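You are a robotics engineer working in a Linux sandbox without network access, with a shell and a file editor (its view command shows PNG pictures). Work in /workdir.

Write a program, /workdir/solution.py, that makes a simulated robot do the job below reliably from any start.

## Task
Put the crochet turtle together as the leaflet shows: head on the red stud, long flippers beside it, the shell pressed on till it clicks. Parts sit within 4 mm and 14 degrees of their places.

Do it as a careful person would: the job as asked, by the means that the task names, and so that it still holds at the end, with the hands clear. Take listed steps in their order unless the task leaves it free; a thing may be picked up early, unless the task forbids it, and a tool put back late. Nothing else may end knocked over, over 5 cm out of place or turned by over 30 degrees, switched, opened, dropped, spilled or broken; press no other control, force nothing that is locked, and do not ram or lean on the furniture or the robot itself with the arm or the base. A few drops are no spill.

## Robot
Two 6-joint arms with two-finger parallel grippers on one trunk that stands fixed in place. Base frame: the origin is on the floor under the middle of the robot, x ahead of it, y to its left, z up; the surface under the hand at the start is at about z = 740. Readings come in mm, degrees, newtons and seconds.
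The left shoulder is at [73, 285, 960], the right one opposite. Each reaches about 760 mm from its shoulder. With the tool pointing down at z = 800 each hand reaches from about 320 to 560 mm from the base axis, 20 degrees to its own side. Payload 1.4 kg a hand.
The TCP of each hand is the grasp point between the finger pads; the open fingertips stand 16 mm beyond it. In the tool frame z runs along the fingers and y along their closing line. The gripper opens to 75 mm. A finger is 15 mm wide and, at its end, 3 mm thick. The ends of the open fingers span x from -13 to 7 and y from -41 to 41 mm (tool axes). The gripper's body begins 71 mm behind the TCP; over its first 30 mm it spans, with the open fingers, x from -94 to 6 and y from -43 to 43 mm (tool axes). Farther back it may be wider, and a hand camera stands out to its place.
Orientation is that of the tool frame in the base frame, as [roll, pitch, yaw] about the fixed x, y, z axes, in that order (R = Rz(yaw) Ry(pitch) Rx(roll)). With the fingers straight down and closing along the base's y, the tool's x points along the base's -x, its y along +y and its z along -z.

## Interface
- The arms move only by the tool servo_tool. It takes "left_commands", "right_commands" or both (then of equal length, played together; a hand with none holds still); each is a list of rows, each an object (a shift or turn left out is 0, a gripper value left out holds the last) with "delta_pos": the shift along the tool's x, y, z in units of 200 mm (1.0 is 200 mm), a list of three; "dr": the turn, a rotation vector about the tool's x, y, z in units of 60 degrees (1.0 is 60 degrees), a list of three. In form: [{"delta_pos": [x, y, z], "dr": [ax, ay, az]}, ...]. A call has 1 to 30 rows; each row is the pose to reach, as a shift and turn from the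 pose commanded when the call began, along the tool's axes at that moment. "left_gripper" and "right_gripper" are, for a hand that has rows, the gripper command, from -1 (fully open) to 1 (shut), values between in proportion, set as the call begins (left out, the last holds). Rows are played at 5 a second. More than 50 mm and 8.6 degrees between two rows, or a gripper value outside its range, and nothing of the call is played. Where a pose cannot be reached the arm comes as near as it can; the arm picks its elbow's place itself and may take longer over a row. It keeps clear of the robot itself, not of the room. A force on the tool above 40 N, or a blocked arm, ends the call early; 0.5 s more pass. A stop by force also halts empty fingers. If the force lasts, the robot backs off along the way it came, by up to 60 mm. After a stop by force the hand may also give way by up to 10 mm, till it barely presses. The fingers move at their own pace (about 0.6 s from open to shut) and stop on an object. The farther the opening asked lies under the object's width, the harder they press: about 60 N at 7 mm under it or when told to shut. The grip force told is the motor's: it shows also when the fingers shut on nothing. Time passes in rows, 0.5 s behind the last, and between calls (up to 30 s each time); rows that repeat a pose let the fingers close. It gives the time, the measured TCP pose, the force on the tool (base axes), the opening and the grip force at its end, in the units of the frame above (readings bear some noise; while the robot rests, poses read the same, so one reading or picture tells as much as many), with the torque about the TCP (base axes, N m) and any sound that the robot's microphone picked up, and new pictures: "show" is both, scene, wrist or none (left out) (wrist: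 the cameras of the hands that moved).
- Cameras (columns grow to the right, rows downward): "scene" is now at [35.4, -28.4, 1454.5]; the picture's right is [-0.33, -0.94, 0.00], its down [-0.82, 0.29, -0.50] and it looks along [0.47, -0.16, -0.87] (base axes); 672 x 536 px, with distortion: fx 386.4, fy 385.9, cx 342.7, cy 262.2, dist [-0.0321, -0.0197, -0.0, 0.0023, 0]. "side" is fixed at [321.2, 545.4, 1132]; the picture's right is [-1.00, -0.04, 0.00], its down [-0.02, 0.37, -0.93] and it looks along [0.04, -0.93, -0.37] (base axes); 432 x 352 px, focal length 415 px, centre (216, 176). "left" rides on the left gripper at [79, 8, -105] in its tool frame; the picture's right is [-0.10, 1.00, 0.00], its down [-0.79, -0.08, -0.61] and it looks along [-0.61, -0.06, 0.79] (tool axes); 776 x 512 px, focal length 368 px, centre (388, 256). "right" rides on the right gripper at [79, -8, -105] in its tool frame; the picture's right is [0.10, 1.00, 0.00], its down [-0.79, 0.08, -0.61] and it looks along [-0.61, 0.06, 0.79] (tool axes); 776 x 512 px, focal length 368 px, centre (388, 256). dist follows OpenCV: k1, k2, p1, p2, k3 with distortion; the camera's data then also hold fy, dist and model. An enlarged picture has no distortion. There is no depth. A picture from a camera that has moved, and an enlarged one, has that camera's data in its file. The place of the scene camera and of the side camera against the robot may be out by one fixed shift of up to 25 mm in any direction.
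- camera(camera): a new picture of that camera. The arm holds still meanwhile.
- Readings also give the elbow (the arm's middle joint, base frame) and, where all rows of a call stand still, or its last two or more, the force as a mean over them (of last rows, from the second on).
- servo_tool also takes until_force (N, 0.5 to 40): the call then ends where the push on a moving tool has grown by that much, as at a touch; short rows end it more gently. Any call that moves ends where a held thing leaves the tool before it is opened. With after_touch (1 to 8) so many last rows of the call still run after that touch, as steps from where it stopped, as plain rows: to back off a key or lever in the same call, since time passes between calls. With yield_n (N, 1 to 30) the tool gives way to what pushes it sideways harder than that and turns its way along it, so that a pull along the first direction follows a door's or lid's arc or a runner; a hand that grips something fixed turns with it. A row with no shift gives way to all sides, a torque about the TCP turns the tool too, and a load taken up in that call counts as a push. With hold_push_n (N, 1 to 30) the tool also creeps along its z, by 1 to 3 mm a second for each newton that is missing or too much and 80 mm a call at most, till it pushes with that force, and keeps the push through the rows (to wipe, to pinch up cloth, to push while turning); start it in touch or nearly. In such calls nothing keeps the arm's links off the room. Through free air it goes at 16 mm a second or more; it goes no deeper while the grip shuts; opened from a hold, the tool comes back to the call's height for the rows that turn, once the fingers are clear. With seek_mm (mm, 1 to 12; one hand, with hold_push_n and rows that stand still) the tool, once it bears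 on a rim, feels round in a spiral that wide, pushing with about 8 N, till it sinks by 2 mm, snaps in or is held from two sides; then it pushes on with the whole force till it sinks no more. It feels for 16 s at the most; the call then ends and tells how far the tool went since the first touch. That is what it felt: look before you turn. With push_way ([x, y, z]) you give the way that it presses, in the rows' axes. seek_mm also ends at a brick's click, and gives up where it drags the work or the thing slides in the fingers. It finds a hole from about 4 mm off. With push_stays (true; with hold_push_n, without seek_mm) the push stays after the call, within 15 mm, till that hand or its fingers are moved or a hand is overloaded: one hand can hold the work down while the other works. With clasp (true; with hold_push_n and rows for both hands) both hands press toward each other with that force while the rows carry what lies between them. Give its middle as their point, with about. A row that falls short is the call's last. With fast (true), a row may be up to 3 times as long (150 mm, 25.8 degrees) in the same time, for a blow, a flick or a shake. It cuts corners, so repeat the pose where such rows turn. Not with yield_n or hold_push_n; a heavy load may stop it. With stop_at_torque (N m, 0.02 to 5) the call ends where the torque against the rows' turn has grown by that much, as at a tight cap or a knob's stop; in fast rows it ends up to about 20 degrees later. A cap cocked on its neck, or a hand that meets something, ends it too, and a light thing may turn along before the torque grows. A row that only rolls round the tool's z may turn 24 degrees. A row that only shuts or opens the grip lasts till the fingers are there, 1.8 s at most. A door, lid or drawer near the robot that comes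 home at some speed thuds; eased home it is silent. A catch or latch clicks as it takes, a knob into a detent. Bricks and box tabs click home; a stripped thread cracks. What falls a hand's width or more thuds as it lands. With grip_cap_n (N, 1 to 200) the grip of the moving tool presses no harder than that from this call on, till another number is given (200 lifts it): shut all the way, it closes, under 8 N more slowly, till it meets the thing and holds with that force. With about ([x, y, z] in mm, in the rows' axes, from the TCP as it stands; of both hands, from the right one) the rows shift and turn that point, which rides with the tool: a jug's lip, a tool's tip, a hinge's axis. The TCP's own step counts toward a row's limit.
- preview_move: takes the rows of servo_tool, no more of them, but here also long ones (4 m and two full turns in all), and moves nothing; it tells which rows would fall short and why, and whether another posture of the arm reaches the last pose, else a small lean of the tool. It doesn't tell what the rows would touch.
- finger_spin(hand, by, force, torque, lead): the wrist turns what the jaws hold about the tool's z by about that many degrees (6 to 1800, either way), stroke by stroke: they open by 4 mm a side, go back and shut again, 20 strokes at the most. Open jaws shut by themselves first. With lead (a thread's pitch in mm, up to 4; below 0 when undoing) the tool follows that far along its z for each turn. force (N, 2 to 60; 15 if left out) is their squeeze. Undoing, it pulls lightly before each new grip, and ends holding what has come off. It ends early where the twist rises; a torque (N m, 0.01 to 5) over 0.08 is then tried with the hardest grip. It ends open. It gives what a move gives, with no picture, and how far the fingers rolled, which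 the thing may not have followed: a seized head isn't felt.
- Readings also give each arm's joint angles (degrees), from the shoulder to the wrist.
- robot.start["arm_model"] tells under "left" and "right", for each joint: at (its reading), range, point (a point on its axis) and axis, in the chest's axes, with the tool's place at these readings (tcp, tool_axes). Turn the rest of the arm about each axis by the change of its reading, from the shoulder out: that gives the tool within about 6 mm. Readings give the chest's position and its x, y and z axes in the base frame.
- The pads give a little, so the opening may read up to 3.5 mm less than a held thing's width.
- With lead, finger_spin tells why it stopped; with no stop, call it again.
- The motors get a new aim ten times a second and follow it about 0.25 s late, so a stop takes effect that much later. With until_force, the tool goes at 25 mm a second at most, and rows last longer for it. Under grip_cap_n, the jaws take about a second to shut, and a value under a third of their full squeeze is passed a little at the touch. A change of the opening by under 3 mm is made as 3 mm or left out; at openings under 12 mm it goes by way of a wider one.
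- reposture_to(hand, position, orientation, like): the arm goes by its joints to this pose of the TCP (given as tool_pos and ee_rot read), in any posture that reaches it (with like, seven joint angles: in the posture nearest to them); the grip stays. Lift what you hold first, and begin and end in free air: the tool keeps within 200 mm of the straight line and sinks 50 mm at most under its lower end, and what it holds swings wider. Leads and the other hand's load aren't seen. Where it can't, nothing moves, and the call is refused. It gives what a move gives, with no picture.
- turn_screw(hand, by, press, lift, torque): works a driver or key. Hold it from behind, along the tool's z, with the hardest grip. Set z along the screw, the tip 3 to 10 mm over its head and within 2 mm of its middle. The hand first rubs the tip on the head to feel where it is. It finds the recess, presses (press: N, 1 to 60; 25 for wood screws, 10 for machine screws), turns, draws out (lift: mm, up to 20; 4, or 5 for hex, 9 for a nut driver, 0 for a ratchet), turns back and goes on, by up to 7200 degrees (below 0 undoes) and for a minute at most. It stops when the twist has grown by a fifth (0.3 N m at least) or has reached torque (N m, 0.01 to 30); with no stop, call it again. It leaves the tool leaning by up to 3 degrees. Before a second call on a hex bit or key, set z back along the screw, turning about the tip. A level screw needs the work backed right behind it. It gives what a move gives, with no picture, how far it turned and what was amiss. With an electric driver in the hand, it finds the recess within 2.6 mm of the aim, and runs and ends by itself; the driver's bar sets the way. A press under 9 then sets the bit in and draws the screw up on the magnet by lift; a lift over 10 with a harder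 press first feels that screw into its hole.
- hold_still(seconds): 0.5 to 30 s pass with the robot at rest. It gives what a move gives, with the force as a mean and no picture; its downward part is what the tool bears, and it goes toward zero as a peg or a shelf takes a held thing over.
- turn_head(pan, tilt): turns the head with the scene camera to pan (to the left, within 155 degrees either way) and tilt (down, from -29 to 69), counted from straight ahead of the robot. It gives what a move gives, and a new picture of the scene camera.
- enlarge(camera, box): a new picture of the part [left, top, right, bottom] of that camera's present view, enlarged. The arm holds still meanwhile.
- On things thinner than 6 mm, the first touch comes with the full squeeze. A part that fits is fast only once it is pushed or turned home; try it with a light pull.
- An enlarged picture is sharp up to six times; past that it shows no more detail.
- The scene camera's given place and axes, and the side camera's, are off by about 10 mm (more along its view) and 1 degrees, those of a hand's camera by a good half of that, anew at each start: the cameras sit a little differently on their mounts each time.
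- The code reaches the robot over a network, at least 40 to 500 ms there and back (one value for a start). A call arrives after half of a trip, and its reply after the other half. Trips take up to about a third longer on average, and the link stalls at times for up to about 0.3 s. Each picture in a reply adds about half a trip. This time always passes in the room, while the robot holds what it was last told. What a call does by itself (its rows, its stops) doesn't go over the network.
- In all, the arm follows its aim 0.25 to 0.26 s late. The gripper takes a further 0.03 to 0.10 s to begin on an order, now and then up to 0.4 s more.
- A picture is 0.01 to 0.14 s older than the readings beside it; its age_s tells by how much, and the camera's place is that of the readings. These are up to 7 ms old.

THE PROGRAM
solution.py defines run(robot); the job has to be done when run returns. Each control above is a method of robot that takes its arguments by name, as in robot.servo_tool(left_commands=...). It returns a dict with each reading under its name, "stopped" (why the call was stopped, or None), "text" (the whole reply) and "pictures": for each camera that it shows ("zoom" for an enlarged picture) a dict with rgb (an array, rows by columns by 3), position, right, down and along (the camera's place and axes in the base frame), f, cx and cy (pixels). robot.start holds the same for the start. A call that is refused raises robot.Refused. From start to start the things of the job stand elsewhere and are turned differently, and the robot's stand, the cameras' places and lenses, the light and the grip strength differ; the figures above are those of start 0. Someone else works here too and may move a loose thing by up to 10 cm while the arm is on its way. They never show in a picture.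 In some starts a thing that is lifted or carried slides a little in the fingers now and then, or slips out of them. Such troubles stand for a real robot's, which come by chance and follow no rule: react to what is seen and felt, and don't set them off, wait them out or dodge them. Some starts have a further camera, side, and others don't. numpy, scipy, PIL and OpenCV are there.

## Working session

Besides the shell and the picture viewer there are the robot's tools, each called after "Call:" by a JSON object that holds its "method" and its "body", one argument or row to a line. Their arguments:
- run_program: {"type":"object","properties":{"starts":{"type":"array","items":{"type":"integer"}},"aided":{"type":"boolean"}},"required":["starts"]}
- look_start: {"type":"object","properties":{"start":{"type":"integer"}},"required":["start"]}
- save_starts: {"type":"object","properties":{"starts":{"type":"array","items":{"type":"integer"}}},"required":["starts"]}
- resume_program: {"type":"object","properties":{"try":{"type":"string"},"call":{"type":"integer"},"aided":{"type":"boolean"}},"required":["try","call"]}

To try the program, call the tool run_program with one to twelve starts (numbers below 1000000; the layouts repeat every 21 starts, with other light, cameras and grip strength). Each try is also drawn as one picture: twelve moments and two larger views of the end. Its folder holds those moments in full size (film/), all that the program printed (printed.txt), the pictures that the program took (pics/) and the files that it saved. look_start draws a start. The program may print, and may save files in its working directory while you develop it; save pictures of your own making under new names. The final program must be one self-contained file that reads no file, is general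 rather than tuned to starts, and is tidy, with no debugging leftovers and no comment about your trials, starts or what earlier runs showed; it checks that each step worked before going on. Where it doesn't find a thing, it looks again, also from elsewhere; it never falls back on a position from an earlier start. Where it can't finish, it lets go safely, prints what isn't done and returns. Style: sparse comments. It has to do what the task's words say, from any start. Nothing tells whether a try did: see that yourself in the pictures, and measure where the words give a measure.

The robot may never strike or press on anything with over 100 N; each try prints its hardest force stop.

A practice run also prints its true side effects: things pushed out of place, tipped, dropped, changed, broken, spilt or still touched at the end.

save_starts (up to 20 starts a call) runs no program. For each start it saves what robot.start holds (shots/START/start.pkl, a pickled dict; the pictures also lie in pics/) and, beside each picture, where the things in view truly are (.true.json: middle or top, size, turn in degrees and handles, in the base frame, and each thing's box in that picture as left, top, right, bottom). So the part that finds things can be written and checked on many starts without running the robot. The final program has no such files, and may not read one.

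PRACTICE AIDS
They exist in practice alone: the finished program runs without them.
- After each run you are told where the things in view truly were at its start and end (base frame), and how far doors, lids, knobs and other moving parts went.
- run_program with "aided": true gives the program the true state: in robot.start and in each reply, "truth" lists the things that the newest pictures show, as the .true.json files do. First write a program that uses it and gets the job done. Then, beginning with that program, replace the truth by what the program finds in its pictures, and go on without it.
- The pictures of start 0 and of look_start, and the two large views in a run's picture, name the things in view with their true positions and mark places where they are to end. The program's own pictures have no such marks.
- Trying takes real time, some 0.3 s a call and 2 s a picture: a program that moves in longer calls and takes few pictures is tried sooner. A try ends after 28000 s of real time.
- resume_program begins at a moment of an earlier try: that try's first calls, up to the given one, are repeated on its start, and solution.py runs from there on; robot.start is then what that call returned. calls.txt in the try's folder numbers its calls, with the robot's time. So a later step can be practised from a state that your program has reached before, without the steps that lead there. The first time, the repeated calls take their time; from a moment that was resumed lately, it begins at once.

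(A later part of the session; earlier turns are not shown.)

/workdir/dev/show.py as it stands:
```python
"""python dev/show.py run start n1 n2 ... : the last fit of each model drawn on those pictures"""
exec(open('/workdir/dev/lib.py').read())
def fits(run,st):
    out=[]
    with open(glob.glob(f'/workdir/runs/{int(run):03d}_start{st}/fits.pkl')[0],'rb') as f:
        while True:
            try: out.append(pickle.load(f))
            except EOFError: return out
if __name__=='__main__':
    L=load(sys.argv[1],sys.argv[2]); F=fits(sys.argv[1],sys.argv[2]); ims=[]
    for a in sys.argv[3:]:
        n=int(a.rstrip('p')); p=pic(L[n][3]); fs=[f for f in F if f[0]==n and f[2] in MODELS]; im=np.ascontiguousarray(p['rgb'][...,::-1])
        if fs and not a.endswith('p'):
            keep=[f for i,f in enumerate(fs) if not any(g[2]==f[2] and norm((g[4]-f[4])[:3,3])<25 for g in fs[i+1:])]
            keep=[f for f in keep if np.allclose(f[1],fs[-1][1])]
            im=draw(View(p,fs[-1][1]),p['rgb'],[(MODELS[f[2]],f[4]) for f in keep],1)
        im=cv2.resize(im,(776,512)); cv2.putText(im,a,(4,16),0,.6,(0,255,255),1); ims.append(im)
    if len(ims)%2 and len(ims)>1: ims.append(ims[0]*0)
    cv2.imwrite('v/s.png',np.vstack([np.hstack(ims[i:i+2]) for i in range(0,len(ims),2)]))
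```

```bash
cd /workdir && cat src/f_job.py
```

```text
# The job

EYELET = np.array([0, 0, 14.0])
STUD_TOUCH, PIN_TOUCH = 12, 35
PANS = (-10, -30, 12)
# How far one sighting can be trusted: x, y, z, tilt about x and y, yaw.
NOISE = dict(belly=(1, 1, 1, 0.4, 0.4, 0.5), shell=(1, 1, 1, 1.5, 1.5, 500))
LOOSE = (20, 20, 20, 12, 12, 20)


def region(kind, T, margin):
    points = np.concatenate(MODELS[kind].corners)
    low, high = points.min(0), points.max(0)
    return apply(T, bar(low[0] - margin, high[0] + margin, high[1] + margin, 0, high[2]))


def upright(T, point):
    """The level pose that keeps a point of T in its place."""
    return frame(rot([0, 0, yaw_of(T)]), apply(T, point)) @ shift(*-np.asarray(point))


def askew(part):
    """Poses in which a part may have come to rest after a fall."""
    if part.kind == "shell":
        tilts = [(0, 0), (18, 0), (-18, 0), (0, 18), (0, -18)]
        return [level(part.pose) @ shift(z=z) @ turn(x, y) for z in (15, 30) for x, y in tilts]
    middle = np.array([GRIPS[part.kind][0], 0, 10])
    tilts = [(0, 0, 12), (0, 14, 5), (0, -14, 5), (40, 0, 3), (-40, 0, 3)]
    return [level(part.pose) @ shift(*middle + [0, 0, z]) @ turn(x, y) @ shift(*-middle) for x, y, z in tilts]


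class Job:
    def __init__(self, robot):
        self.robot = robot
        self.hands = [Hand(robot, "left"), Hand(robot, "right")]
        self.table = self.anchor = self.drift = self.last_belly = self.pan = self.whole = None
        self.filled, self.redone, self.failures = [], set(), Counter()
        self.troubles, self.ready, self.closed = 0, False, False

    # Looking

    def scene_views(self, pan):
        if pan != self.pan:
            self.whole = self.robot.turn_head(pan=pan, tilt=60)["pictures"]["scene"]
            self.pan = pan
        back, fix = inv(told_pose(self.whole)), np.eye(4) if self.anchor is None else self.anchor
        tiles = [apply(back @ shift(y=y), bar(200, 680, 270, TABLE, TABLE)) for y in (-370, 150)]
        pictures = [zoom(self.robot, "scene", self.whole, tile) for tile in tiles]
        return [View(picture, fix @ told_pose(picture)) for picture in pictures]

    def hand_views(self, hand):
        """A picture of the table from above, taken past the fingers."""
        self.travel(hand, shift(330, 0.55 * hand.base[1], 1030) @ turn(y=-10) @ DOWN)
        view = hand.look(apply(hand.pose @ hand.mount, [(-500, -500, 100), (500, 500, 100)]))
        view.size[1] = view.project(hand.pose, (6, 0, FINGERTIP))[0][1] - 30
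        self.park(hand)
        return [view]

    def survey(self):
        """Finds the parts, looking from other places as long as some are missing."""
        pans = np.roll(PANS, -(self.troubles // 2)).tolist()
        table = self.table = Table(self.scene_views(pans[0]), self.filled, self.last_belly)
        for place in pans[1:] + self.hands[::-1]:
            if table.complete():
                break
            debug('LOOK AGAIN', [p.kind for p in table.parts()])  # DEBUG
            table.add(self.hand_views(place) if place in self.hands else self.scene_views(place))
        debug('survey', [(p.kind, p.pose[:2, 3].round().tolist(), round(yaw_of(p.pose))) for p in table.parts(*table.seated.values())], list(table.seated))  # DEBUG
        if not table.belly:
            raise Trouble("the belly wasn't found")
        self.last_belly = level(table.belly.pose)

    def anchor_scene(self):
        """Finds how far the head camera is off, from the belly as a hand sees it."""
        belly = self.table.belly
        hand = min(self.hands, key=lambda hand: norm(hand.base - belly.pose[:3, 3]))
        way = (belly.pose[:3, 3] - hand.base)[:2]
        spot = hand.base[:2] + way * np.clip(norm(way) - 60, 220, 420) / norm(way)
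        self.travel(hand, flat(*spot, np.degrees(np.arctan2(way[1], way[0])), 870) @ DOWN)
        self.sight(hand, belly, 55)
        self.park(hand)
        table = Table(self.scene_views(self.pan), [])
        if table.belly:
            seen, _ = table.match("belly", table.belly.pose, (20, 20, 30, 1, 1, 20))
            if norm((belly.pose - seen)[:3, 3]) < 50:
                self.anchor = shift(*(belly.pose - seen)[:3, 3])
                debug('anchor', self.anchor[:3, 3])  # DEBUG

    def sight(self, hand, part, span=0):
        """Updates a part's pose from the hand's camera; it may be a span away."""
        view = hand.look(region(part.kind, part.pose, 10 + 0.8 * span))
        others = [hand.fingers()]
        if part is self.table.belly:
            others += [(limb.model, limb_at(part.pose, seat).pose) for seat, limb in self.table.seated.items()]
        T, score = view.search(part.model, part.pose, span, others)
        if span and part is not self.table.belly:
            for guess in askew(part):
                if score > 0.55:
                    break
                T, score = max((T, score), view.search(part.model, guess, span, others, LOOSE), key=by_score)
        debug(' sight', hand.name, part.kind, round(score, 2), six(inv(part.pose) @ T), 'z %.1f tilt %.1f' % (T[2, 3] - TABLE, tilt_of(T)))  # DEBUG
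        if score < 0.35:
            raise Trouble(f"the {part.name} isn't where it was seen")
        if part.kind == "shell":
            T = T @ turn(z=yaw_of(part.pose) - yaw_of(T))
        part.pose = hand.learn(part.kind, T, NOISE.get(part.kind, (1, 1, 2, 2, 2, 1)))

    def register(self, sighted, surveyed):
        """Shifts the other parts as a hand's sighting has shifted this one, and corrects the head camera."""
        self.drift = shift(*(sighted.pose - surveyed)[:2, 3])
        self.anchor = shift(*0.25 * self.drift[:2, 3]) @ self.anchor
        for part in self.table.parts(sighted):
            part.pose = self.drift @ part.pose

    def find_load(self, hand, view, others=()):
        """Updates how the load lies in the fingers, where it may have slid or swung."""
        load, others = hand.load, [hand.fingers(), *others]
        spin = 1 if load.kind == "shell" else 5
        T, score = view.fit(load.model, hand.pose @ hand.held, (4, 2.5, 1.5, 0.8), (4, 4, 4, 5, 5, spin), others)
        for swing, x, z in product((0, 12, -12, 25, -25), (0, 8, -8), (0, 8)):
            if score > 0.7 * hand.clarity:
                break
            guess = hand.pose @ shift(x, 0, z) @ turn(y=swing) @ hand.held
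            T, score = max((T, score), view.fit(load.model, guess, (7, 4, 2.5, 1.5, 0.8), (9, 9, 9, 9, 9, spin), others),
                           key=by_score)
        slid = six(inv(hand.pose @ hand.held @ shift(z=14)) @ T @ shift(z=14))  # DEBUG
        debug('   SLID' if norm(slid[:3]) > 3 or norm(slid[3:]) > 4 else '   load', round(score, 2), slid, hand.opening)  # DEBUG
        if score < 0.28:
            raise Trouble(f"the {load.name} wasn't seen in the fingers")
        hand.held, hand.clarity = inv(hand.pose) @ T, (hand.clarity + score) / 2
        return load.model, T

    def check_load(self, hand):
        self.find_load(hand, hand.look(region(hand.load.kind, hand.pose @ hand.held, 12)))

    # Moving

    def travel(self, hand, goal, opening=None):
        """Goes to a pose by the lowest way that keeps clear of everything."""
        points = hand_outline(opening or hand.opening)
        if hand.load:
            points = np.r_[points, apply(hand.held, hand.load.skirt())]
        obstacles = self.table.parts(hand.load)

        def raised(T, height):
            return T @ shift(z=max(0, TABLE + height - apply(T, points)[:, 2].min()) / T[2, 2])

        routes = []
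        for height, detour in product((25, 40, 55, 78, 110), (False, True)):
            a, b = raised(hand.pose, height), raised(goal, height)
            route = [a, hand.drawn_in(a), hand.drawn_in(b), b] if detour else [a, b]
            rows = np.array(hand.path(route, 15))
            swept = hand.outline(rows, points)
            room = self.table.room(swept)
            clear = min(gap(swept, obstacles).min() - 14, room.min() - min(8, room[0] - 2, room[-1] - 2),
                        5 * hand.spare(rows).min())
            routes.append((route, min(clear, 0)))
            if clear >= 0:
                break
        route, clear = max(routes, key=by_score)
        debug(' travel', hand.name, len(routes), round(clear, 1), round(hand.spare(goal)))  # DEBUG
        if clear < -12 and goal is not hand.rest:
            raise Trouble(f"no clear way for the {hand.name} hand was found")
        if norm((route[0] - hand.pose)[:3, 3]) > 5:
            hand.go(route[0], pace=12)
        hand.go(*route[1:], goal, pace=22 if hand.load else 32, opening=opening)

    def park(self, hand):
        if norm((hand.pose - hand.rest)[:3, 3]) > 40:
            if self.table:
                self.travel(hand, hand.rest, opening=75)
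            else:
                hand.go(hand.rest, opening=75)

    def fetch(self, hand, part, grasp):
        def target(back=0):
            return upright(part.pose, grasp.pose[:3, 3]) @ grasp.pose @ shift(z=-back)

        hand.calibration.forget(part.kind)
        on_top = gap(part.middle()[None], self.table.parts(part)) < (50 if part.kind == "shell" else 5)
        self.travel(hand, shift(z=30 * on_top) @ target(STAND_OFF), max(grasp.opening, 55))
        surveyed = part.pose
        self.sight(hand, part, 30 if self.troubles < 2 else 50)
        self.register(part, part.pose if on_top else surveyed)
        hand.nudge(target(30), pace=10, opening=grasp.opening)
        self.sight(hand, part)
        hand.settle(target(28), within=(2, 5), tries=2)
        hand.nudge(target(3), pace=6)
        hand.settle(target(), within=(1.2, 1), tries=4)
        debug(' at grasp', six(inv(target()) @ hand.pose), hand.force)  # DEBUG
        if norm((target() - hand.pose)[:3, 3]) > 5:
            raise Trouble(f"the fingers didn't get round the {part.name}")
        hand.grip(0, 7, grip_cap_n=200 if part.kind in ("belly", "shell") else 45)
        debug(' gripped', hand.opening, six(inv(target()) @ hand.pose))  # DEBUG
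        if not -8 < hand.opening - grasp.width < 6:
            raise Trouble(f"the grip on the {part.name} failed")
        for each in self.hands:
            each.calibration.forget(part.kind)
        hand.load, hand.held, hand.clarity = part, inv(hand.pose) @ part.pose, 0.65
        hand.origin, hand.taken_at, hand.clicked = part.pose, hand.pose, False
        hand.nudge(hand.pose @ shift(z=-25), pace=7)
        self.check_load(hand)

    def let_go(self, hand):
        """Opens the fingers and backs away from what they held."""
        load = hand.load
        load.pose = hand.pose @ hand.held
        hand.grip(GRIPS[load.kind][1] + 15, 3, grip_cap_n=200)
        hand.load = None
        hand.nudge(hand.pose @ shift(z=-45), pace=9)

    def set_down(self, hand, goal):
        def target(height=0):
            return shift(z=height) @ goal @ inv(hand.held)

        self.travel(hand, target(22))
        self.check_load(hand)
        hand.nudge(target(3), pace=6)
        hand.settle(target(-1), within=(3, 1.5), tries=2)
        debug(' set down', six(inv(goal) @ hand.pose @ hand.held), hand.force)  # DEBUG
        if (hand.pose - target())[2, 3] > 7:
            raise Trouble(f"the {hand.load.name} didn't get down to the table")
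        self.let_go(hand)

    # Fitting

    def thread(self, hand, place, point, touch, see):
        """Lowers the load till the hole at a point of it slips over a stud or pin that it meets at a height.

        place(height) is the load's pose above its seat. see() refreshes the belly's pose and the load's.
        """
        def miss():
            return apply(hand.pose @ hand.held, point) - apply(place(0), point)

        for _ in range(3):
            hand.nudge(place(touch + 7) @ inv(hand.held), apply(hand.held, point), pace=6)
            for _ in range(3):
                hand.settle(place(touch + 5) @ inv(hand.held), apply(hand.held, point), (0.8, 2))
                see()
                if norm(miss()[:2]) < 1.3:
                    break
            sink = miss()[2] - touch + 6
            for step in range(16):
                down = np.clip(sink, 0.5, 3.5)
                sink -= down
                probe = np.array([np.cos(1.3 * step), np.sin(1.3 * step)]) * (step > 7)
                hand.creep([*np.clip(probe - miss()[:2], -2, 2), -down])
                debug('   step', miss(), hand.force)  # DEBUG
                if step % 4 == 3 or miss()[2] < touch - 4:
                    see()
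                    if miss()[2] < touch - 3.5 and norm(miss()[:2]) < 2.2:
                        return miss
            debug(' MISSED')  # DEBUG
            hand.creep((0, 0, 12))
        raise Trouble(f"the {hand.load.name} didn't slip into its place")

    def fit_limb(self, hand, seat):
        table, belly, limb = self.table, self.table.belly, hand.load

        def place(height):
            return belly.pose @ seat_pose(seat[1]) @ shift(z=height)

        def see(span=0):
            view = hand.look(np.r_[apply(place(0), bar(-60, 25, 62 + span / 2, 5, 20)),
                                   region(limb.kind, hand.pose @ hand.held, 4)])
            others = [(MODELS[at[0]], limb_at(belly.pose, at).pose) for at in table.seated]
            others.append(self.find_load(hand, view, others + [(belly.model, belly.pose)]))
            B, score = view.search(belly.model, belly.pose, span, others + [hand.fingers()])
            debug('  see %.2f' % score, 'eye', six(inv(B @ seat_pose(seat[1]) @ shift(z=14)) @ others[-1][1] @ shift(z=14)), 'belly', six(inv(belly.pose) @ B))  # DEBUG
            if score < 0.35:
                raise Trouble("the belly isn't where it was seen")
            belly.pose = hand.learn("belly", B, NOISE["belly"]) if span else B

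        self.travel(hand, place(34) @ inv(hand.held))
        see(30 if self.troubles < 2 else 50)
        miss = self.thread(hand, place, EYELET, STUD_TOUCH, see)
        hand.creep((0, 0, -max(miss()[2], 1)), pace=3)
        self.let_go(hand)
        table.seated[seat] = limb
        table.loose.remove(limb)
        if seat not in self.inspect(hand, [seat]):
            raise Trouble(f"the {limb.name} doesn't sit in its place")
        self.filled.append(seat)

    def inspect(self, hand, seats):
        """Measures limbs against the belly; returns how far those that sit on their studs are off their places."""
        belly, found = self.table.belly, {}
        limbs = {seat: limb_at(belly.pose, seat) for seat in self.table.seated}
        view = hand.look(np.concatenate([region("belly", belly.pose, 10)] +
                                        [region(seat[0], limbs[seat].pose, 8) for seat in seats]))
        others = [hand.fingers()] + [(limb.model, limb.pose) for limb in limbs.values()]
        B, score = view.search(belly.model, belly.pose, 10, others)
        if score < 0.35:
            raise Trouble("the belly isn't where it was seen")
        for seat in seats:
            place = limb_at(B, seat)
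            T, limb_score = view.fit(place.model, place.pose, (6, 4, 2.5, 1.5, 0.9), (3, 3, 3, 3, 3, 8),
                                     [hand.fingers(), (belly.model, B)])
            off = inv(place.pose) @ T
            debug(' inspect', seat, '%.2f %.2f' % (score, limb_score), six(shift(z=-14) @ off @ shift(z=14)))  # DEBUG
            if limb_score > 0.3 and norm(apply(off, EYELET) - EYELET) < 5 and norm(rotvec(off)) < 12:
                found[seat] = off
        belly.pose = hand.learn("belly", B, NOISE["belly"])
        return found

    def check_limbs(self, hand):
        """Checks all limbs before the shell covers them; returns them as one model in the belly's frame."""
        offs = self.inspect(hand, SEATS)
        crooked = {seat for seat, off in offs.items() if abs(yaw_of(off)) > 5.5} - self.redone
        self.redone |= crooked
        self.filled = [seat for seat in offs if seat not in crooked]
        if self.filled != SEATS:
            raise Trouble("not all the limbs sit in their places")
        return Model([(TINT_NAMES[tint], apply(seat_pose(angle) @ off, corners)) for (kind, angle), off in offs.items()
                      for tint, corners in zip(MODELS[kind].tints, MODELS[kind].corners)])

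    def fit_shell(self, move):
        """The shell hides the belly from the hand's camera, so the limbs serve as marks."""
        hand, shell, belly = move.hand, move.part, self.table.belly

        def place(height):
            return flat(*belly.pose[:2, 3], yaw_of(move.goal), belly.pose[2, 3] + height)

        def see(span=0):
            view = hand.look(apply(belly.pose, lathe([(125, 0)])))
            others = [hand.fingers(), self.find_load(hand, view)]
            B, score = view.search(marks, belly.pose, span, others, (10, 10, 1, 0.3, 0.3, 3))
            debug('  shell %.2f' % score, 'belly', six(inv(belly.pose) @ B), 'rel', six(inv(B) @ others[1][1]))  # DEBUG
            if score < 0.3:
                raise Trouble("the limbs weren't seen round the shell")
            belly.pose = B

        self.travel(hand, place(60) @ move.grasp.pose)
        surveyed = belly.pose
        self.sight(hand, belly, 30 if self.troubles < 2 else 50)
        self.register(belly, surveyed)
        hand.nudge(place(42) @ move.grasp.pose, pace=8)
        marks, sighted = self.check_limbs(hand), belly.pose
        self.fetch(hand, shell, move.grasp)
        belly.pose = sighted
        self.travel(hand, place(58) @ inv(hand.held))
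        see(15)
        lead = (hand.aim - hand.read)[2, 3]
        self.press(hand, self.thread(hand, place, np.zeros(3), PIN_TOUCH, see))
        hand.creep((0, 0, lead - (hand.aim - hand.read)[2, 3]), pace=12)
        if not hand.clicked:
            raise Trouble("the shell didn't click")
        self.let_go(hand)
        view = hand.look(apply(belly.pose, lathe([(125, 0)])))
        T, shell_score = view.search(shell.model, place(RIM_TOP), 10, [hand.fingers()])
        B, score = view.search(marks, belly.pose, 10, [hand.fingers(), (shell.model, T)])
        off = shift(z=-RIM_TOP) @ inv(B) @ T
        debug(' closed %.2f %.2f' % (shell_score, score), six(inv(B) @ T))  # DEBUG
        if min(score, shell_score) > 0.4 and (norm(off[:3, 3]) > 6 or tilt_of(off) > 8):
            raise Trouble("the shell doesn't sit on the belly")
        self.closed = True

    def press(self, hand, miss):
        """Presses the shell down till it clicks or the push has grown too hard."""
        for _ in range(22):
            if hand.clicked or hand.force[2] > 34:
                break
            guided = miss()[2] > RIM_TOP + 3
            try:
                hand.creep([*-0.7 * miss()[:2] * guided, -4 if guided else -6])
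            except Trouble:
                if not hand.clicked:
                    raise
            debug('  press', miss(), hand.force, hand.clicked)  # DEBUG

    # The whole

    def unload(self, hand):
        """Puts a load back where it came from."""
        hand.grip(0, 4)
        if hand.opening < 4:
            hand.load = None
            return
        try:
            self.set_down(hand, hand.origin)
        except Trouble:
            if hand.load:
                self.travel(hand, shift(z=30) @ hand.taken_at)
                hand.go(shift(z=4) @ hand.taken_at, pace=5)
                self.let_go(hand)

    def recover(self, hand):
        """Frees a hand of its load and parks it."""
        for attempt in range(4):
            try:
                if hand.load:
                    self.unload(hand) if attempt < 2 else self.let_go(hand)
                elif hand.pose[2, 3] < TABLE + 70:
                    hand.grip(max(hand.opening, 45), 3, grip_cap_n=200)
                    hand.nudge(hand.pose @ shift(z=-45), pace=9)
                return self.park(hand)
            except (Trouble, self.robot.Refused) as trouble:
                print("Trouble:", trouble)

    def prepare(self):
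        for hand in self.hands:
            self.park(hand)
        for hand in self.hands:
            if not hand.calibrate():
                hand.go(hand.drawn_in(hand.rest))
                hand.calibrate()
                self.park(hand)
        self.ready = True

    def step(self):
        """Looks at the table and makes one move."""
        if not self.ready:
            self.prepare()
        self.survey()
        if self.anchor is None:
            return self.anchor_scene()
        move = Planner(self.table, self.hands, self.failures).next_move()
        debug('MOVE', move.hand.name, move.grasp.key, move.goal[:2, 3], round(yaw_of(move.goal)), move.seat)  # DEBUG
        self.filled = [seat for seat, limb in self.table.seated.items() if limb is not move.part]
        self.failures[move.hand.name, move.grasp.key] += 1
        if move.seat == "shell":
            self.fit_shell(move)
        else:
            self.fetch(move.hand, move.part, move.grasp)
            if move.seat:
                self.fit_limb(move.hand, move.seat)
                self.troubles = 0
            else:
                self.set_down(move.hand, self.drift @ move.goal)
        self.failures = Counter({(name, key): count for (name, key), count in self.failures.items()
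                                 if key[0] != move.part.kind})
        self.park(move.hand)

    def work(self):
        for _ in range(60):
            try:
                self.step()
            except (Trouble, self.robot.Refused) as trouble:
                print("Trouble:", trouble)
                self.troubles += 1
                for hand in self.hands:
                    self.recover(hand)
            if self.closed:
                return print("The turtle is finished.")
            if self.troubles > 6:
                break
        print("Not fitted:", ", ".join([NAMES[seat[0]] for seat in SEATS if seat not in self.filled] + ["shell"]))


def run(robot):
    Job(robot).work()
```

```bash
cd /workdir && cat src/d_table.py src/e_plan.py
```

```text
# Surveying the table

# Circles x, radius and height that cover each part.
FOOTPRINTS = dict(head=[(0, 10, 17), (15, 8, 17), (43, 20, 38), (53, 20, 38)],
                  long=[(0, 9, 17), (15, 7, 17), (38, 15, 20), (55, 16, 20), (75, 14, 19)],
                  short=[(0, 9, 17), (15, 7, 17), (38, 15, 21), (48, 15, 21)],
                  tail=[(0, 9, 17), (15, 7, 17), (33, 11, 17), (46, 9, 16), (59, 6, 13)],
                  belly=[(0, 60, 23), (0, 11, 35)], shell=[(0, 63, 20), (0, 50, 33), (0, 32, 40), (0, 15, 61)])
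# Hues of the top view, relative to the table's wood.
HUES = dict(wood=(0, 0), green=(0.57, -0.53), white=(0.22, 0.35), teal=(1.22, 0.34), red=(-1.0, 0.5))
CELL = 2.0
XS, YS = np.arange(140, 780, CELL), np.arange(-700, 460, CELL)
GRID = np.stack(np.broadcast_arrays(XS[:, None], YS, TABLE + 10), -1)
PLATE_FRONT, PLATE_TOP = 186, 852
UPRIGHT = (20, 20, 0.5, 0.3, 0.3, 20)


class Part:
    def __init__(self, kind, pose):
        self.kind, self.pose, self.name, self.model = kind, pose, NAMES[kind], MODELS[kind]

    def circles(self):
        return np.array([[*apply(self.pose, (x, 0, high)), r] for x, r, high in FOOTPRINTS[self.kind]])

    def skirt(self):
        """Points round the part's foot, in its own frame."""
        return np.concatenate([lathe([(r, 0)], x, n=int(6 + r / 3)) for x, r, _ in FOOTPRINTS[self.kind]])

    def middle(self):
        return apply(self.pose, self.skirt()).mean(0)


def limb_at(belly, seat):
    return Part(seat[0], belly @ seat_pose(seat[1]))


def gap(points, parts):
    """How far each set of points keeps from the parts."""
    least = np.full(points.shape[:-2], 1e3)
    for x, y, top, r in (circle for part in parts for circle in part.circles()):
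        across = np.hypot(points[..., 0] - x, points[..., 1] - y) - r
        least = np.minimum(least, np.maximum(across, points[..., 2] - top).min(-1))
    return least


def top_view(views):
    """A mask over GRID for each hue; later pictures cover earlier ones."""
    label = np.full(GRID.shape[:2], -1)
    for view in views:
        q, depth = view.project(np.eye(4), GRID)
        tint = view.sample(q)
        seen = view.inside(q) & (depth > 50)
        seen &= tint[..., 0] > np.median(tint[seen][:, 0]) - 2
        core = seen & (abs(GRID[..., 0] - 400) < 130) & (abs(GRID[..., 1]) < 400)
        hue = tint[seen][:, 1:] - np.median(tint[core][:, 1:], axis=0)
        label[seen] = norm(hue[:, None] - np.array(list(HUES.values())), axis=2).argmin(1)
    return {name: label == i for i, name in enumerate(HUES)}


def share(mask, points):
    """The share of each set of points that falls on the mask."""
    i = np.clip(np.rint((points[..., 0] - XS[0]) / CELL), 0, len(XS) - 1).astype(int)
    j = np.clip(np.rint((points[..., 1] - YS[0]) / CELL), 0, len(YS) - 1).astype(int)
    return mask[i, j].mean(-1)


class Table:
    """The parts in the given views, and the table's bounds: wall, near edge and the leaflets' foot.

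    The belly's last known pose stands in for it while the shell hides it.
    """

    def __init__(self, views, filled, last_belly=None):
        self.wood = top_view(views)["wood"]
        labels, _ = ndimage.label(ndimage.binary_opening(self.wood, np.ones((5, 5))))
        top = labels == np.bincount(labels.ravel(), labels.ravel() > 0).argmax()
        self.near = np.median(XS[top[:, abs(YS) < 300].argmax(0)])
        self.wall = np.percentile(YS[top[abs(XS - self.near - 160) < 130].argmax(1)], 65)
        self.far = ndimage.grey_opening(ndimage.grey_closing((top * XS[:, None]).max(0), 70), 50)
        self.far[YS < self.wall + 30] = np.interp(self.wall + 30, YS, self.far)
        self.filled, self.last_belly = filled, last_belly
        self.belly, self.shell, self.seated, self.loose = None, None, {}, []
        self.add(views)

    def add(self, views):
        """Adds the missing parts that these views show."""
        inside = (GRID[..., 0] > self.near) & (GRID[..., 0] < self.far) & (GRID[..., 1] > self.wall)
        self.views, self.masks = views, {name: mask & inside for name, mask in top_view(views).items()}
        self.shell = self.shell or self.find_shell()
        self.belly = self.belly or self.find_belly()
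        if self.belly:
            for seat in self.filled:
                limb = limb_at(self.belly.pose, seat)
                green = share(self.masks["green"], apply(limb.pose, lathe([(3, 0), (7, 0)], 43)))
                if green > 0.3 or self.covered(limb):
                    self.seated.setdefault(seat, limb)
            self.loose += self.find_limbs()

    def complete(self):
        return len(self.parts()) == len(SEATS) + 2

    def covered(self, part):
        return bool(self.shell) and gap(apply(part.pose, part.skirt()), [self.shell]) < -15

    def parts(self, *without):
        parts = [self.belly, self.shell, *self.seated.values(), *self.loose]
        return [part for part in parts if part and part not in without]

    def view_of(self, T):
        return min(self.views, key=lambda view: abs(view.project(T, (0, 0, 0))[0] / view.size - 0.5).max())

    def match(self, kind, T, slack=UPRIGHT):
        return self.view_of(T).fit(MODELS[kind], T, (8, 5, 3, 2, 1.5), slack)

    def disc_of(self, mask, radius, least):
        kernel = cv2.getStructuringElement(cv2.MORPH_ELLIPSE, (int(radius / CELL) * 2 + 1,) * 2)
        cover = cv2.filter2D(mask.astype(np.float32), -1, kernel / kernel.sum())
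        return GRID.reshape(-1, 3)[cover.argmax(), :2] if cover.max() > least else None

    def find_belly(self):
        centre = self.disc_of(self.masks["white"] | self.masks["red"], 58, 0.55)
        if centre is not None:
            poses = [flat(*centre, yaw) for yaw in range(0, 360, 4)]
            stud = lathe([(2, 0), (4, 0), (7, 0)], STUD_RING, n=8)
            red = share(self.masks["red"], np.array([apply(T, stud) for T in poses]))
            if red.max() > 0.1:
                return Part("belly", self.match("belly", poses[red.argmax()])[0])
        if self.last_belly is not None and self.covered(Part("belly", self.last_belly)):
            return Part("belly", self.last_belly)

    def find_shell(self):
        centre = self.disc_of(self.masks["teal"] & (GRID[..., 1] < 400), 62, 0.55)
        if centre is not None:
            return Part("shell", flat(*self.match("shell", flat(*centre, 0))[0][:2, 3], 0))

    def find_limbs(self):
        """Lays each kind of limb, turned every way, on the green patches."""
        green = self.masks["green"]
        centres = GRID[::2, ::2][(ndimage.distance_transform_edt(green) * CELL > 5)[::2, ::2]]
        guesses = []
        for kind in dict(SEATS):
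            body = MODELS[kind].corners[0]
            rim = body[ConvexHull(body[:, :2]).vertices] * [1, 1, 0]
            middle = (rim.max(0) + rim.min(0)) / 2
            out = (rim - middle) / norm(rim - middle, axis=1)[:, None]
            tab = np.array([(x, y, 0) for x in (6, 10, 14, 18) for y in (-4, 0, 4)])
            for yaw in range(0, 360, 10):
                def on(mask, points):
                    return share(mask, centres[:, None] + apply(turn(z=yaw), points - middle))
                score = on(green, rim - 2 * out) - on(green, rim + 5 * out)
                score += 0.6 * on(self.masks["red" if kind == "head" else "white"], tab)
                guesses += [(score[i], kind, *centres[i, :2], yaw, middle) for i in np.flatnonzero(score > 0.75)]
        limbs, taken = [], [*self.seated.values(), *self.loose]
        for _, kind, x, y, yaw, middle in sorted(guesses, key=lambda guess: -guess[0]):
            wanted = sum(name == kind for name, _ in SEATS) - sum(limb.kind == kind for limb in taken)
            if wanted and gap(np.array([[x, y, TABLE]]), taken) > 3:
                taken.append(Part(kind, flat(x, y, yaw) @ shift(*-middle)))
                limbs.append(Part(kind, level(self.match(kind, taken[-1].pose)[0])))
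        return limbs

    def room(self, points):
        """How far each set of points keeps from the wall, the leaning leaflets and the robot's plate."""
        x, y, z = np.moveaxis(points, -1, 0)
        leaflet = 0.8 * (np.interp(y, YS, self.far) + 0.55 * (z - TABLE) - x)
        plate = np.maximum(x - PLATE_FRONT, z - PLATE_TOP)
        return np.min([y - self.wall - 12, leaflet - 8, plate], axis=(0, -1))


# Planning

# Where each part is gripped: how far along it, its width there, the height of the fingertips.
GRIPS = dict(head=(47, 42, 9), long=(47, 31, 3), short=(43, 30, 3), tail=(35, 20, 2.5),
             belly=(0, 21, 13), shell=(0, 28, 42))
FINGERTIP, STAND_OFF = 12.5, 55
LEANS = list(product((0, -15, 15, -30, 30), (0, -12, 12, -23, 23)))
Move = namedtuple("Move", "hand grasp part goal seat", defaults=[None])


class Grasp:
    def __init__(self, kind, yaw=0, pitch=0, roll=0):
        x, self.width, z = GRIPS[kind]
        z += 6 * np.sin(np.radians(abs(pitch))) + self.width / 2 * np.sin(np.radians(abs(roll)))
        self.pose = shift(x, 0, z) @ turn(z=yaw) @ turn(x=roll) @ turn(y=pitch) @ DOWN @ shift(z=-FINGERTIP)
        self.opening = self.width + 15
        self.cost = abs(pitch) / 25 + abs(roll) / 7
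        self.key = kind, yaw, pitch, roll


def grasps(kind, leans=((0, 0),)):
    yaws = range(0, 360, 20) if kind in ("belly", "shell") else (0, 180)
    return [Grasp(kind, yaw, *lean) for lean in leans for yaw in yaws]


def hand_outline(opening):
    """Points on the fingers, the gripper's body, the camera and the wrist."""
    y = opening / 2
    half = np.array([(-6, y + 3, FINGERTIP), (6, y + 3, FINGERTIP), (0, y, FINGERTIP), (6, y + 8, -13),
                     (-28, y + 8, -13), (-40, y + 14, -29), (-51, y + 20, -45), (6, y + 20, -45), (-70, 30, -39),
                     (-94, 43, -57), (-94, 0, -57), (6, 43, -71), (100, 22, -105), (-44, 50, -166), (-94, 30, -166)])
    return np.r_[half, half * [1, -1, 1]]


def places(xs, ys, yaws):
    return np.array([flat(*place) for place in product(xs, ys, yaws)])


class Planner:
    """Chooses the next move. Costs count roughly in moves; inf stands for impossible."""

    def __init__(self, table, hands, failures):
        self.table, self.hands, self.failures = table, hands, failures
        self.todo = [seat for seat in SEATS if seat not in table.seated]

    def cost(self, hand, grasp, poses, obstacles=(), spare_needed=2):
        tools = poses @ grasp.pose
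        spare = np.minimum(hand.spare(tools), hand.spare(tools @ shift(z=-STAND_OFF)))
        points = hand.outline(tools, hand_outline(grasp.opening))
        above = hand.outline(tools @ shift(z=-STAND_OFF), hand_outline(grasp.opening))
        clear = np.min([gap(points, obstacles), self.table.room(points), self.table.room(above)], axis=0)
        cost = grasp.cost + np.maximum(0, 14 - spare) / 10 + np.maximum(0, 8 - clear) / 8
        cost += 0.7 * self.failures[hand.name, grasp.key]
        return np.where((spare > spare_needed) & (clear > -3), cost, np.inf)

    def ways(self, part, choice):
        """Cost, hand and grasp of the ways to take a part, the best first."""
        ways = [(self.cost(hand, grasp, part.pose, self.table.parts(part)), hand, grasp)
                for hand in self.hands for grasp in choice]
        return sorted((way for way in ways if way[0] < np.inf), key=lambda way: way[0])

    def seat_costs(self, bellies, seat, spare_needed=2):
        """For each hand, the cost of filling a seat with the belly at these poses."""
        poses = bellies @ seat_pose(seat[1])
        supported = (poses @ shift(x=50))[..., 0, 3] > self.table.near + 12
        fits = supported & (self.table.room(apply(poses, limb_at(np.eye(4), seat).skirt())) > 0)
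        costs = [self.cost(hand, Grasp(seat[0]), poses, (), spare_needed) for hand in self.hands]
        return np.where(fits, costs, np.inf)

    def in_the_way(self, part, bellies, seats):
        """Whether a part lies where the belly, these limbs or the fingers that bring them have to go."""
        points = [self.table.belly.skirt()]
        for seat in seats:
            limb, grasp = limb_at(np.eye(4), seat), Grasp(seat[0])
            points += [apply(limb.pose, limb.skirt()), apply(limb.pose @ grasp.pose, hand_outline(grasp.opening))]
        return gap(apply(bellies, np.concatenate(points)), [part]) < 7

    def relay(self, part, site):
        """Moves a part to a free spot, if possible one from which it can go straight to its seat."""
        table = self.table
        spots = places(np.arange(table.near + 15, 600, 25), np.arange(table.wall + 40, 400, 25), range(0, 360, 30))
        turtle = [Part("belly", site)] + [limb_at(site, seat) for seat in SEATS]
        obstacles = table.parts(part) + turtle
        skirts = apply(spots, part.skirt())
        free = (skirts[..., 0].min(1) > table.near + 10) & (table.room(skirts) > 12)
        free &= share(table.wood, skirts) > 0.8
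        spots, clear = spots[free], gap(skirts[free], obstacles)
        spots, clear = spots[clear > 16], clear[clear > 16]
        ways = self.ways(part, grasps(part.kind, LEANS))[:10]
        if not ways or not len(spots):
            raise Trouble(f"no way to move the {part.name} was found")
        seats = [seat for seat in self.todo if seat[0] == part.kind][:1]
        finishers = self.seat_costs(site, seats[0]) if seats else [
            min(self.cost(hand, grasp, site) for grasp in grasps(part.kind)) for hand in self.hands]
        ready, onward = np.full(len(spots), 20.0), []
        for hand, finish in zip(self.hands, finishers):
            costs = [self.cost(hand, grasp, spots, obstacles, 6) for grasp in grasps(part.kind)]
            ready = np.minimum(ready, finish + (costs[0] if seats else np.min(costs, axis=0)))
            onward += costs
        value = np.min([ready] + [1.5 + cost + (cost + ready).min() for cost in onward], axis=0)
        value += np.maximum(0, 35 - clear) / 40
        value += sum(norm((spots - T)[:, :2, 3], axis=1) for T in (part.pose, site)) / 600
        totals = np.array([value + cost + self.cost(hand, grasp, spots, obstacles, 6) for cost, hand, grasp in ways])
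        i, j = np.unravel_index(totals.argmin(), totals.shape)
        if totals[i, j] == np.inf:
            raise Trouble(f"no free spot for the {part.name} was found")
        return Move(*ways[i][1:], part, spots[j])

    def move_belly(self):
        """Takes the bare belly to where its seats are within reach, after clearing that place."""
        table, belly = self.table, self.table.belly
        if table.seated:
            return self.relay(list(table.seated.values())[-1], belly.pose)
        sites = places(np.arange(table.near + 70, 500, 12), range(-180, 181, 20), range(0, 360, 8))
        costs = np.array([self.seat_costs(sites, seat, 6) for seat in SEATS])
        easiest = costs.min(1)
        total = np.minimum(easiest, 6).sum(0) + easiest[0]
        best = total.argsort()[:1500]
        sites, costs, total = sites[best], costs[..., best], total[best]
        others = table.parts(belly)
        for part in others:
            own = [i for i, seat in enumerate(SEATS) if seat[0] == part.kind]
            direct = np.zeros(len(sites), bool)
            for _, hand, _ in self.ways(part, [Grasp(part.kind)]):
                direct |= (costs[own, self.hands.index(hand)] < np.inf).any(0)
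            total += 0.5 * ~direct + self.in_the_way(part, sites, SEATS) * (0.5 + 0.5 * direct if own else 2)
        total += norm((sites - belly.pose)[:, :2, 3], axis=1) / 300
        ways = self.ways(belly, grasps("belly", LEANS[::5]))[:40]
        totals = np.array([total + cost + self.cost(hand, grasp, sites, (), 6) for cost, hand, grasp in ways])
        if not ways or totals.min() == np.inf:
            raise Trouble("no place for the belly was found")
        i, j = np.unravel_index(totals.argmin(), totals.shape)
        for part in others:
            if self.in_the_way(part, sites[j], []):
                return self.relay(part, sites[j])
        return Move(*ways[i][1:], belly, sites[j])

    def next_move(self):
        table, belly = self.table, self.table.belly.pose
        if any(table.covered(part) for part in table.parts(table.shell)):
            return self.relay(table.shell, belly)
        if not self.todo:
            return self.shell_move()
        costs = np.array([self.seat_costs(belly, seat, 0.5 if table.seated else 3) for seat in self.todo])
        debug('seat costs', costs.T.round(1).tolist())  # DEBUG
        if costs.min(1).max() == np.inf:
            return self.move_belly()
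        seat, finish = self.todo[0], dict(zip(self.hands, costs[0]))
        blockers = [part for part in table.parts(table.belly, *table.seated.values())
                    if self.in_the_way(part, belly, [seat])]
        limbs = [limb for limb in table.loose if limb.kind == seat[0]]
        if not limbs:
            raise Trouble(f"the {NAMES[seat[0]]} wasn't found")
        options = [(cost + finish[hand], Move(hand, grasp, limb, belly, seat))
                   for limb in limbs if set(blockers) <= {limb}
                   for cost, hand, grasp in self.ways(limb, [Grasp(seat[0])])]
        cost, move = min(options, key=lambda option: option[0], default=(np.inf, None))
        return move if cost < costs[0].min() + 2 else self.relay((blockers or limbs)[0], belly)

    def shell_move(self):
        shell, belly = self.table.shell, self.table.belly.pose
        if not shell:
            raise Trouble("the shell wasn't found")
        goals = places(belly[:1, 3], belly[1:2, 3], range(0, 360, 10))
        options = []
        for cost, hand, grasp in self.ways(shell, grasps("shell")):
            rolls = abs(hand.joints(goals @ grasp.pose)[:, 5]) + abs(hand.joints(shell.pose @ grasp.pose)[5])
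            totals = cost + self.cost(hand, grasp, shift(z=RIM_TOP) @ goals, (), 4) + rolls / 200
            options.append((totals.min(), Move(hand, grasp, shell, goals[totals.argmin()], "shell")))
        cost, move = min(options, key=lambda option: option[0], default=(np.inf, None))
        return move if cost < 4 else self.relay(shell, belly)
```

```bash
cd /workdir && ls runs/015 runs/015/* | head -50; cat dev/brief.sh; cat dev/hy3.py; cat dev/dbg.py dev/rec.py
```

```text
#!/bin/sh
for d in /workdir/runs/$1_start*; do echo == $d; grep -E "${2:-MOVE|Trouble|MISSED|SHORT|SLID|HEARD|LOOK|closed|finished|Not fit|calibrate|Error}" $d/printed.txt | cut -c1-170; done
__name__='x'
exec(open('/workdir/dev/show.py').read())
import types
np.set_printoptions(precision=2,floatmode='fixed',sign=' ')
def rd(o,h): return frame(Rotation.from_euler("xyz", o[h + "_ee_rot"], degrees=True).as_matrix(), o[h + "_tool_pos"])
def series(run,st):
    L=load(run,st); S=dict(L[0][3]); S['pictures']={c:pic(S,c) for c in S['pictures']}
    H={h:Hand(types.SimpleNamespace(start=S),h) for h in('left','right')}; aim={h:rd(S,h) for h in H}; last={h:rd(S,h) for h in H}; out=[]
    for n,name,kw,o in L:
        if name!='servo_tool': continue
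        h='left' if 'left_commands' in kw else 'right'; r=kw[h+'_commands'][-1]; a0=aim[h]
        aim[h]=a0@frame(rot(np.array(r['dr'])*60),np.array(r['delta_pos'])*200); R=rd(o,h)
        J=H[h].joints
        out.append(dict(n=n,h=h,rows=len(kw[h+'_commands']),dc=J(aim[h])-J(a0),dq=J(R)-J(last[h]),lead=J(aim[h])-J(R),q=J(R),R=R,aim=aim[h],f=o[h+'_ft_force'],dp=(R-last[h])[:3,3],da=(aim[h]-a0)[:3,3],ja=np.array(o[h+'_joint angles'])[[0,1,3,4,5,6]]))
        if o['stopped'] or 'out of reach' in o['text']: aim[h]=R
        last[h]=R
    return out
if len(sys.argv)>4:
    for d in series(sys.argv[1],sys.argv[2]):
        if int(sys.argv[3])<=d['n']<=int(sys.argv[4]): print(d['n'],d['h'][0],d['rows'],'dc',d['dc'][:4],'dq',d['dq'][:4],'lead',d['lead'][:5],'dp',d['dp'],'q',d['q'][:4].round())

np.set_printoptions(suppress=True, linewidth=200, precision=1)
_N = [None]
def six(T): return np.r_[T[:3, 3], rotvec(T)]
def debug(*a): print('[%d]' % (_N[0].n - 1), *a, flush=True)
import pickle as _pk
_fit, _ff = View.fit, open('fits.pkl', 'wb')
def _name(m): return next((k for k, v in MODELS.items() if v is m), 'fingers' if len(m.corners) == 4 else 'marks')
def _logfit(self, model, T, *a, **k):
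    r = _fit(self, model, T, *a, **k)
    _pk.dump((_N[0].n - 1, self.pose, _name(model), T, r[0], r[1]), _ff); _ff.flush()
    return r
View.fit = _logfit

import pickle as _pk
class Recorder:
    def __init__(s, robot):
        s._r = robot; s.start = robot.start; s.Refused = robot.Refused; s.n = 0
        s.f = open('log.pkl', 'wb'); s.put('start', {}, robot.start)
    def put(s, name, kw, o):
        d = dict(o); d['pictures'] = {}
        for c, p in (o.get('pictures') or {}).items():
            q = dict(p); q['jpg'] = cv2.imencode('.jpg', q.pop('rgb')[..., ::-1], [1, 97])[1]; d['pictures'][c] = q
        _pk.dump((s.n, name, kw, d), s.f); s.f.flush(); s.n += 1
    def __getattr__(s, name):
        def call(**kw):
            o = getattr(s._r, name)(**kw); s.put(name, kw, o); return o
        return call
_run = run
def run(robot):
    _N[0] = Recorder(robot); _run(_N[0])ls: cannot access 'runs/015': No such file or directory
ls: cannot access 'runs/015/*': No such file or directory
```

```bash
cd /workdir && f=$(ls -d runs/015/*20*); echo $f; grep -nE "MOVE|step|see|MISSED|inspect|Trouble|shell|press" $f/printed.txt | cut -c1-170 | head -230
```

```text
ls: cannot access 'runs/015/*20*': No such file or directory
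grep: /printed.txt: No such file or directory
```

```bash
cd /workdir && ls runs | tail -22; df -h /workdir | tail -1
```

```text
008_start35
008_start36
008_start37
008_start38
008_start39
008_start40
009_start33
010_start26
010_start33
011_start33
012_start33
013_start33
014_start22
014_start24
014_start28
014_start31
015_start20
015_start43
015_start44
015_start46
015_start47
015_start48
/dev/vda        252G  2.9G   79G   4% /
```

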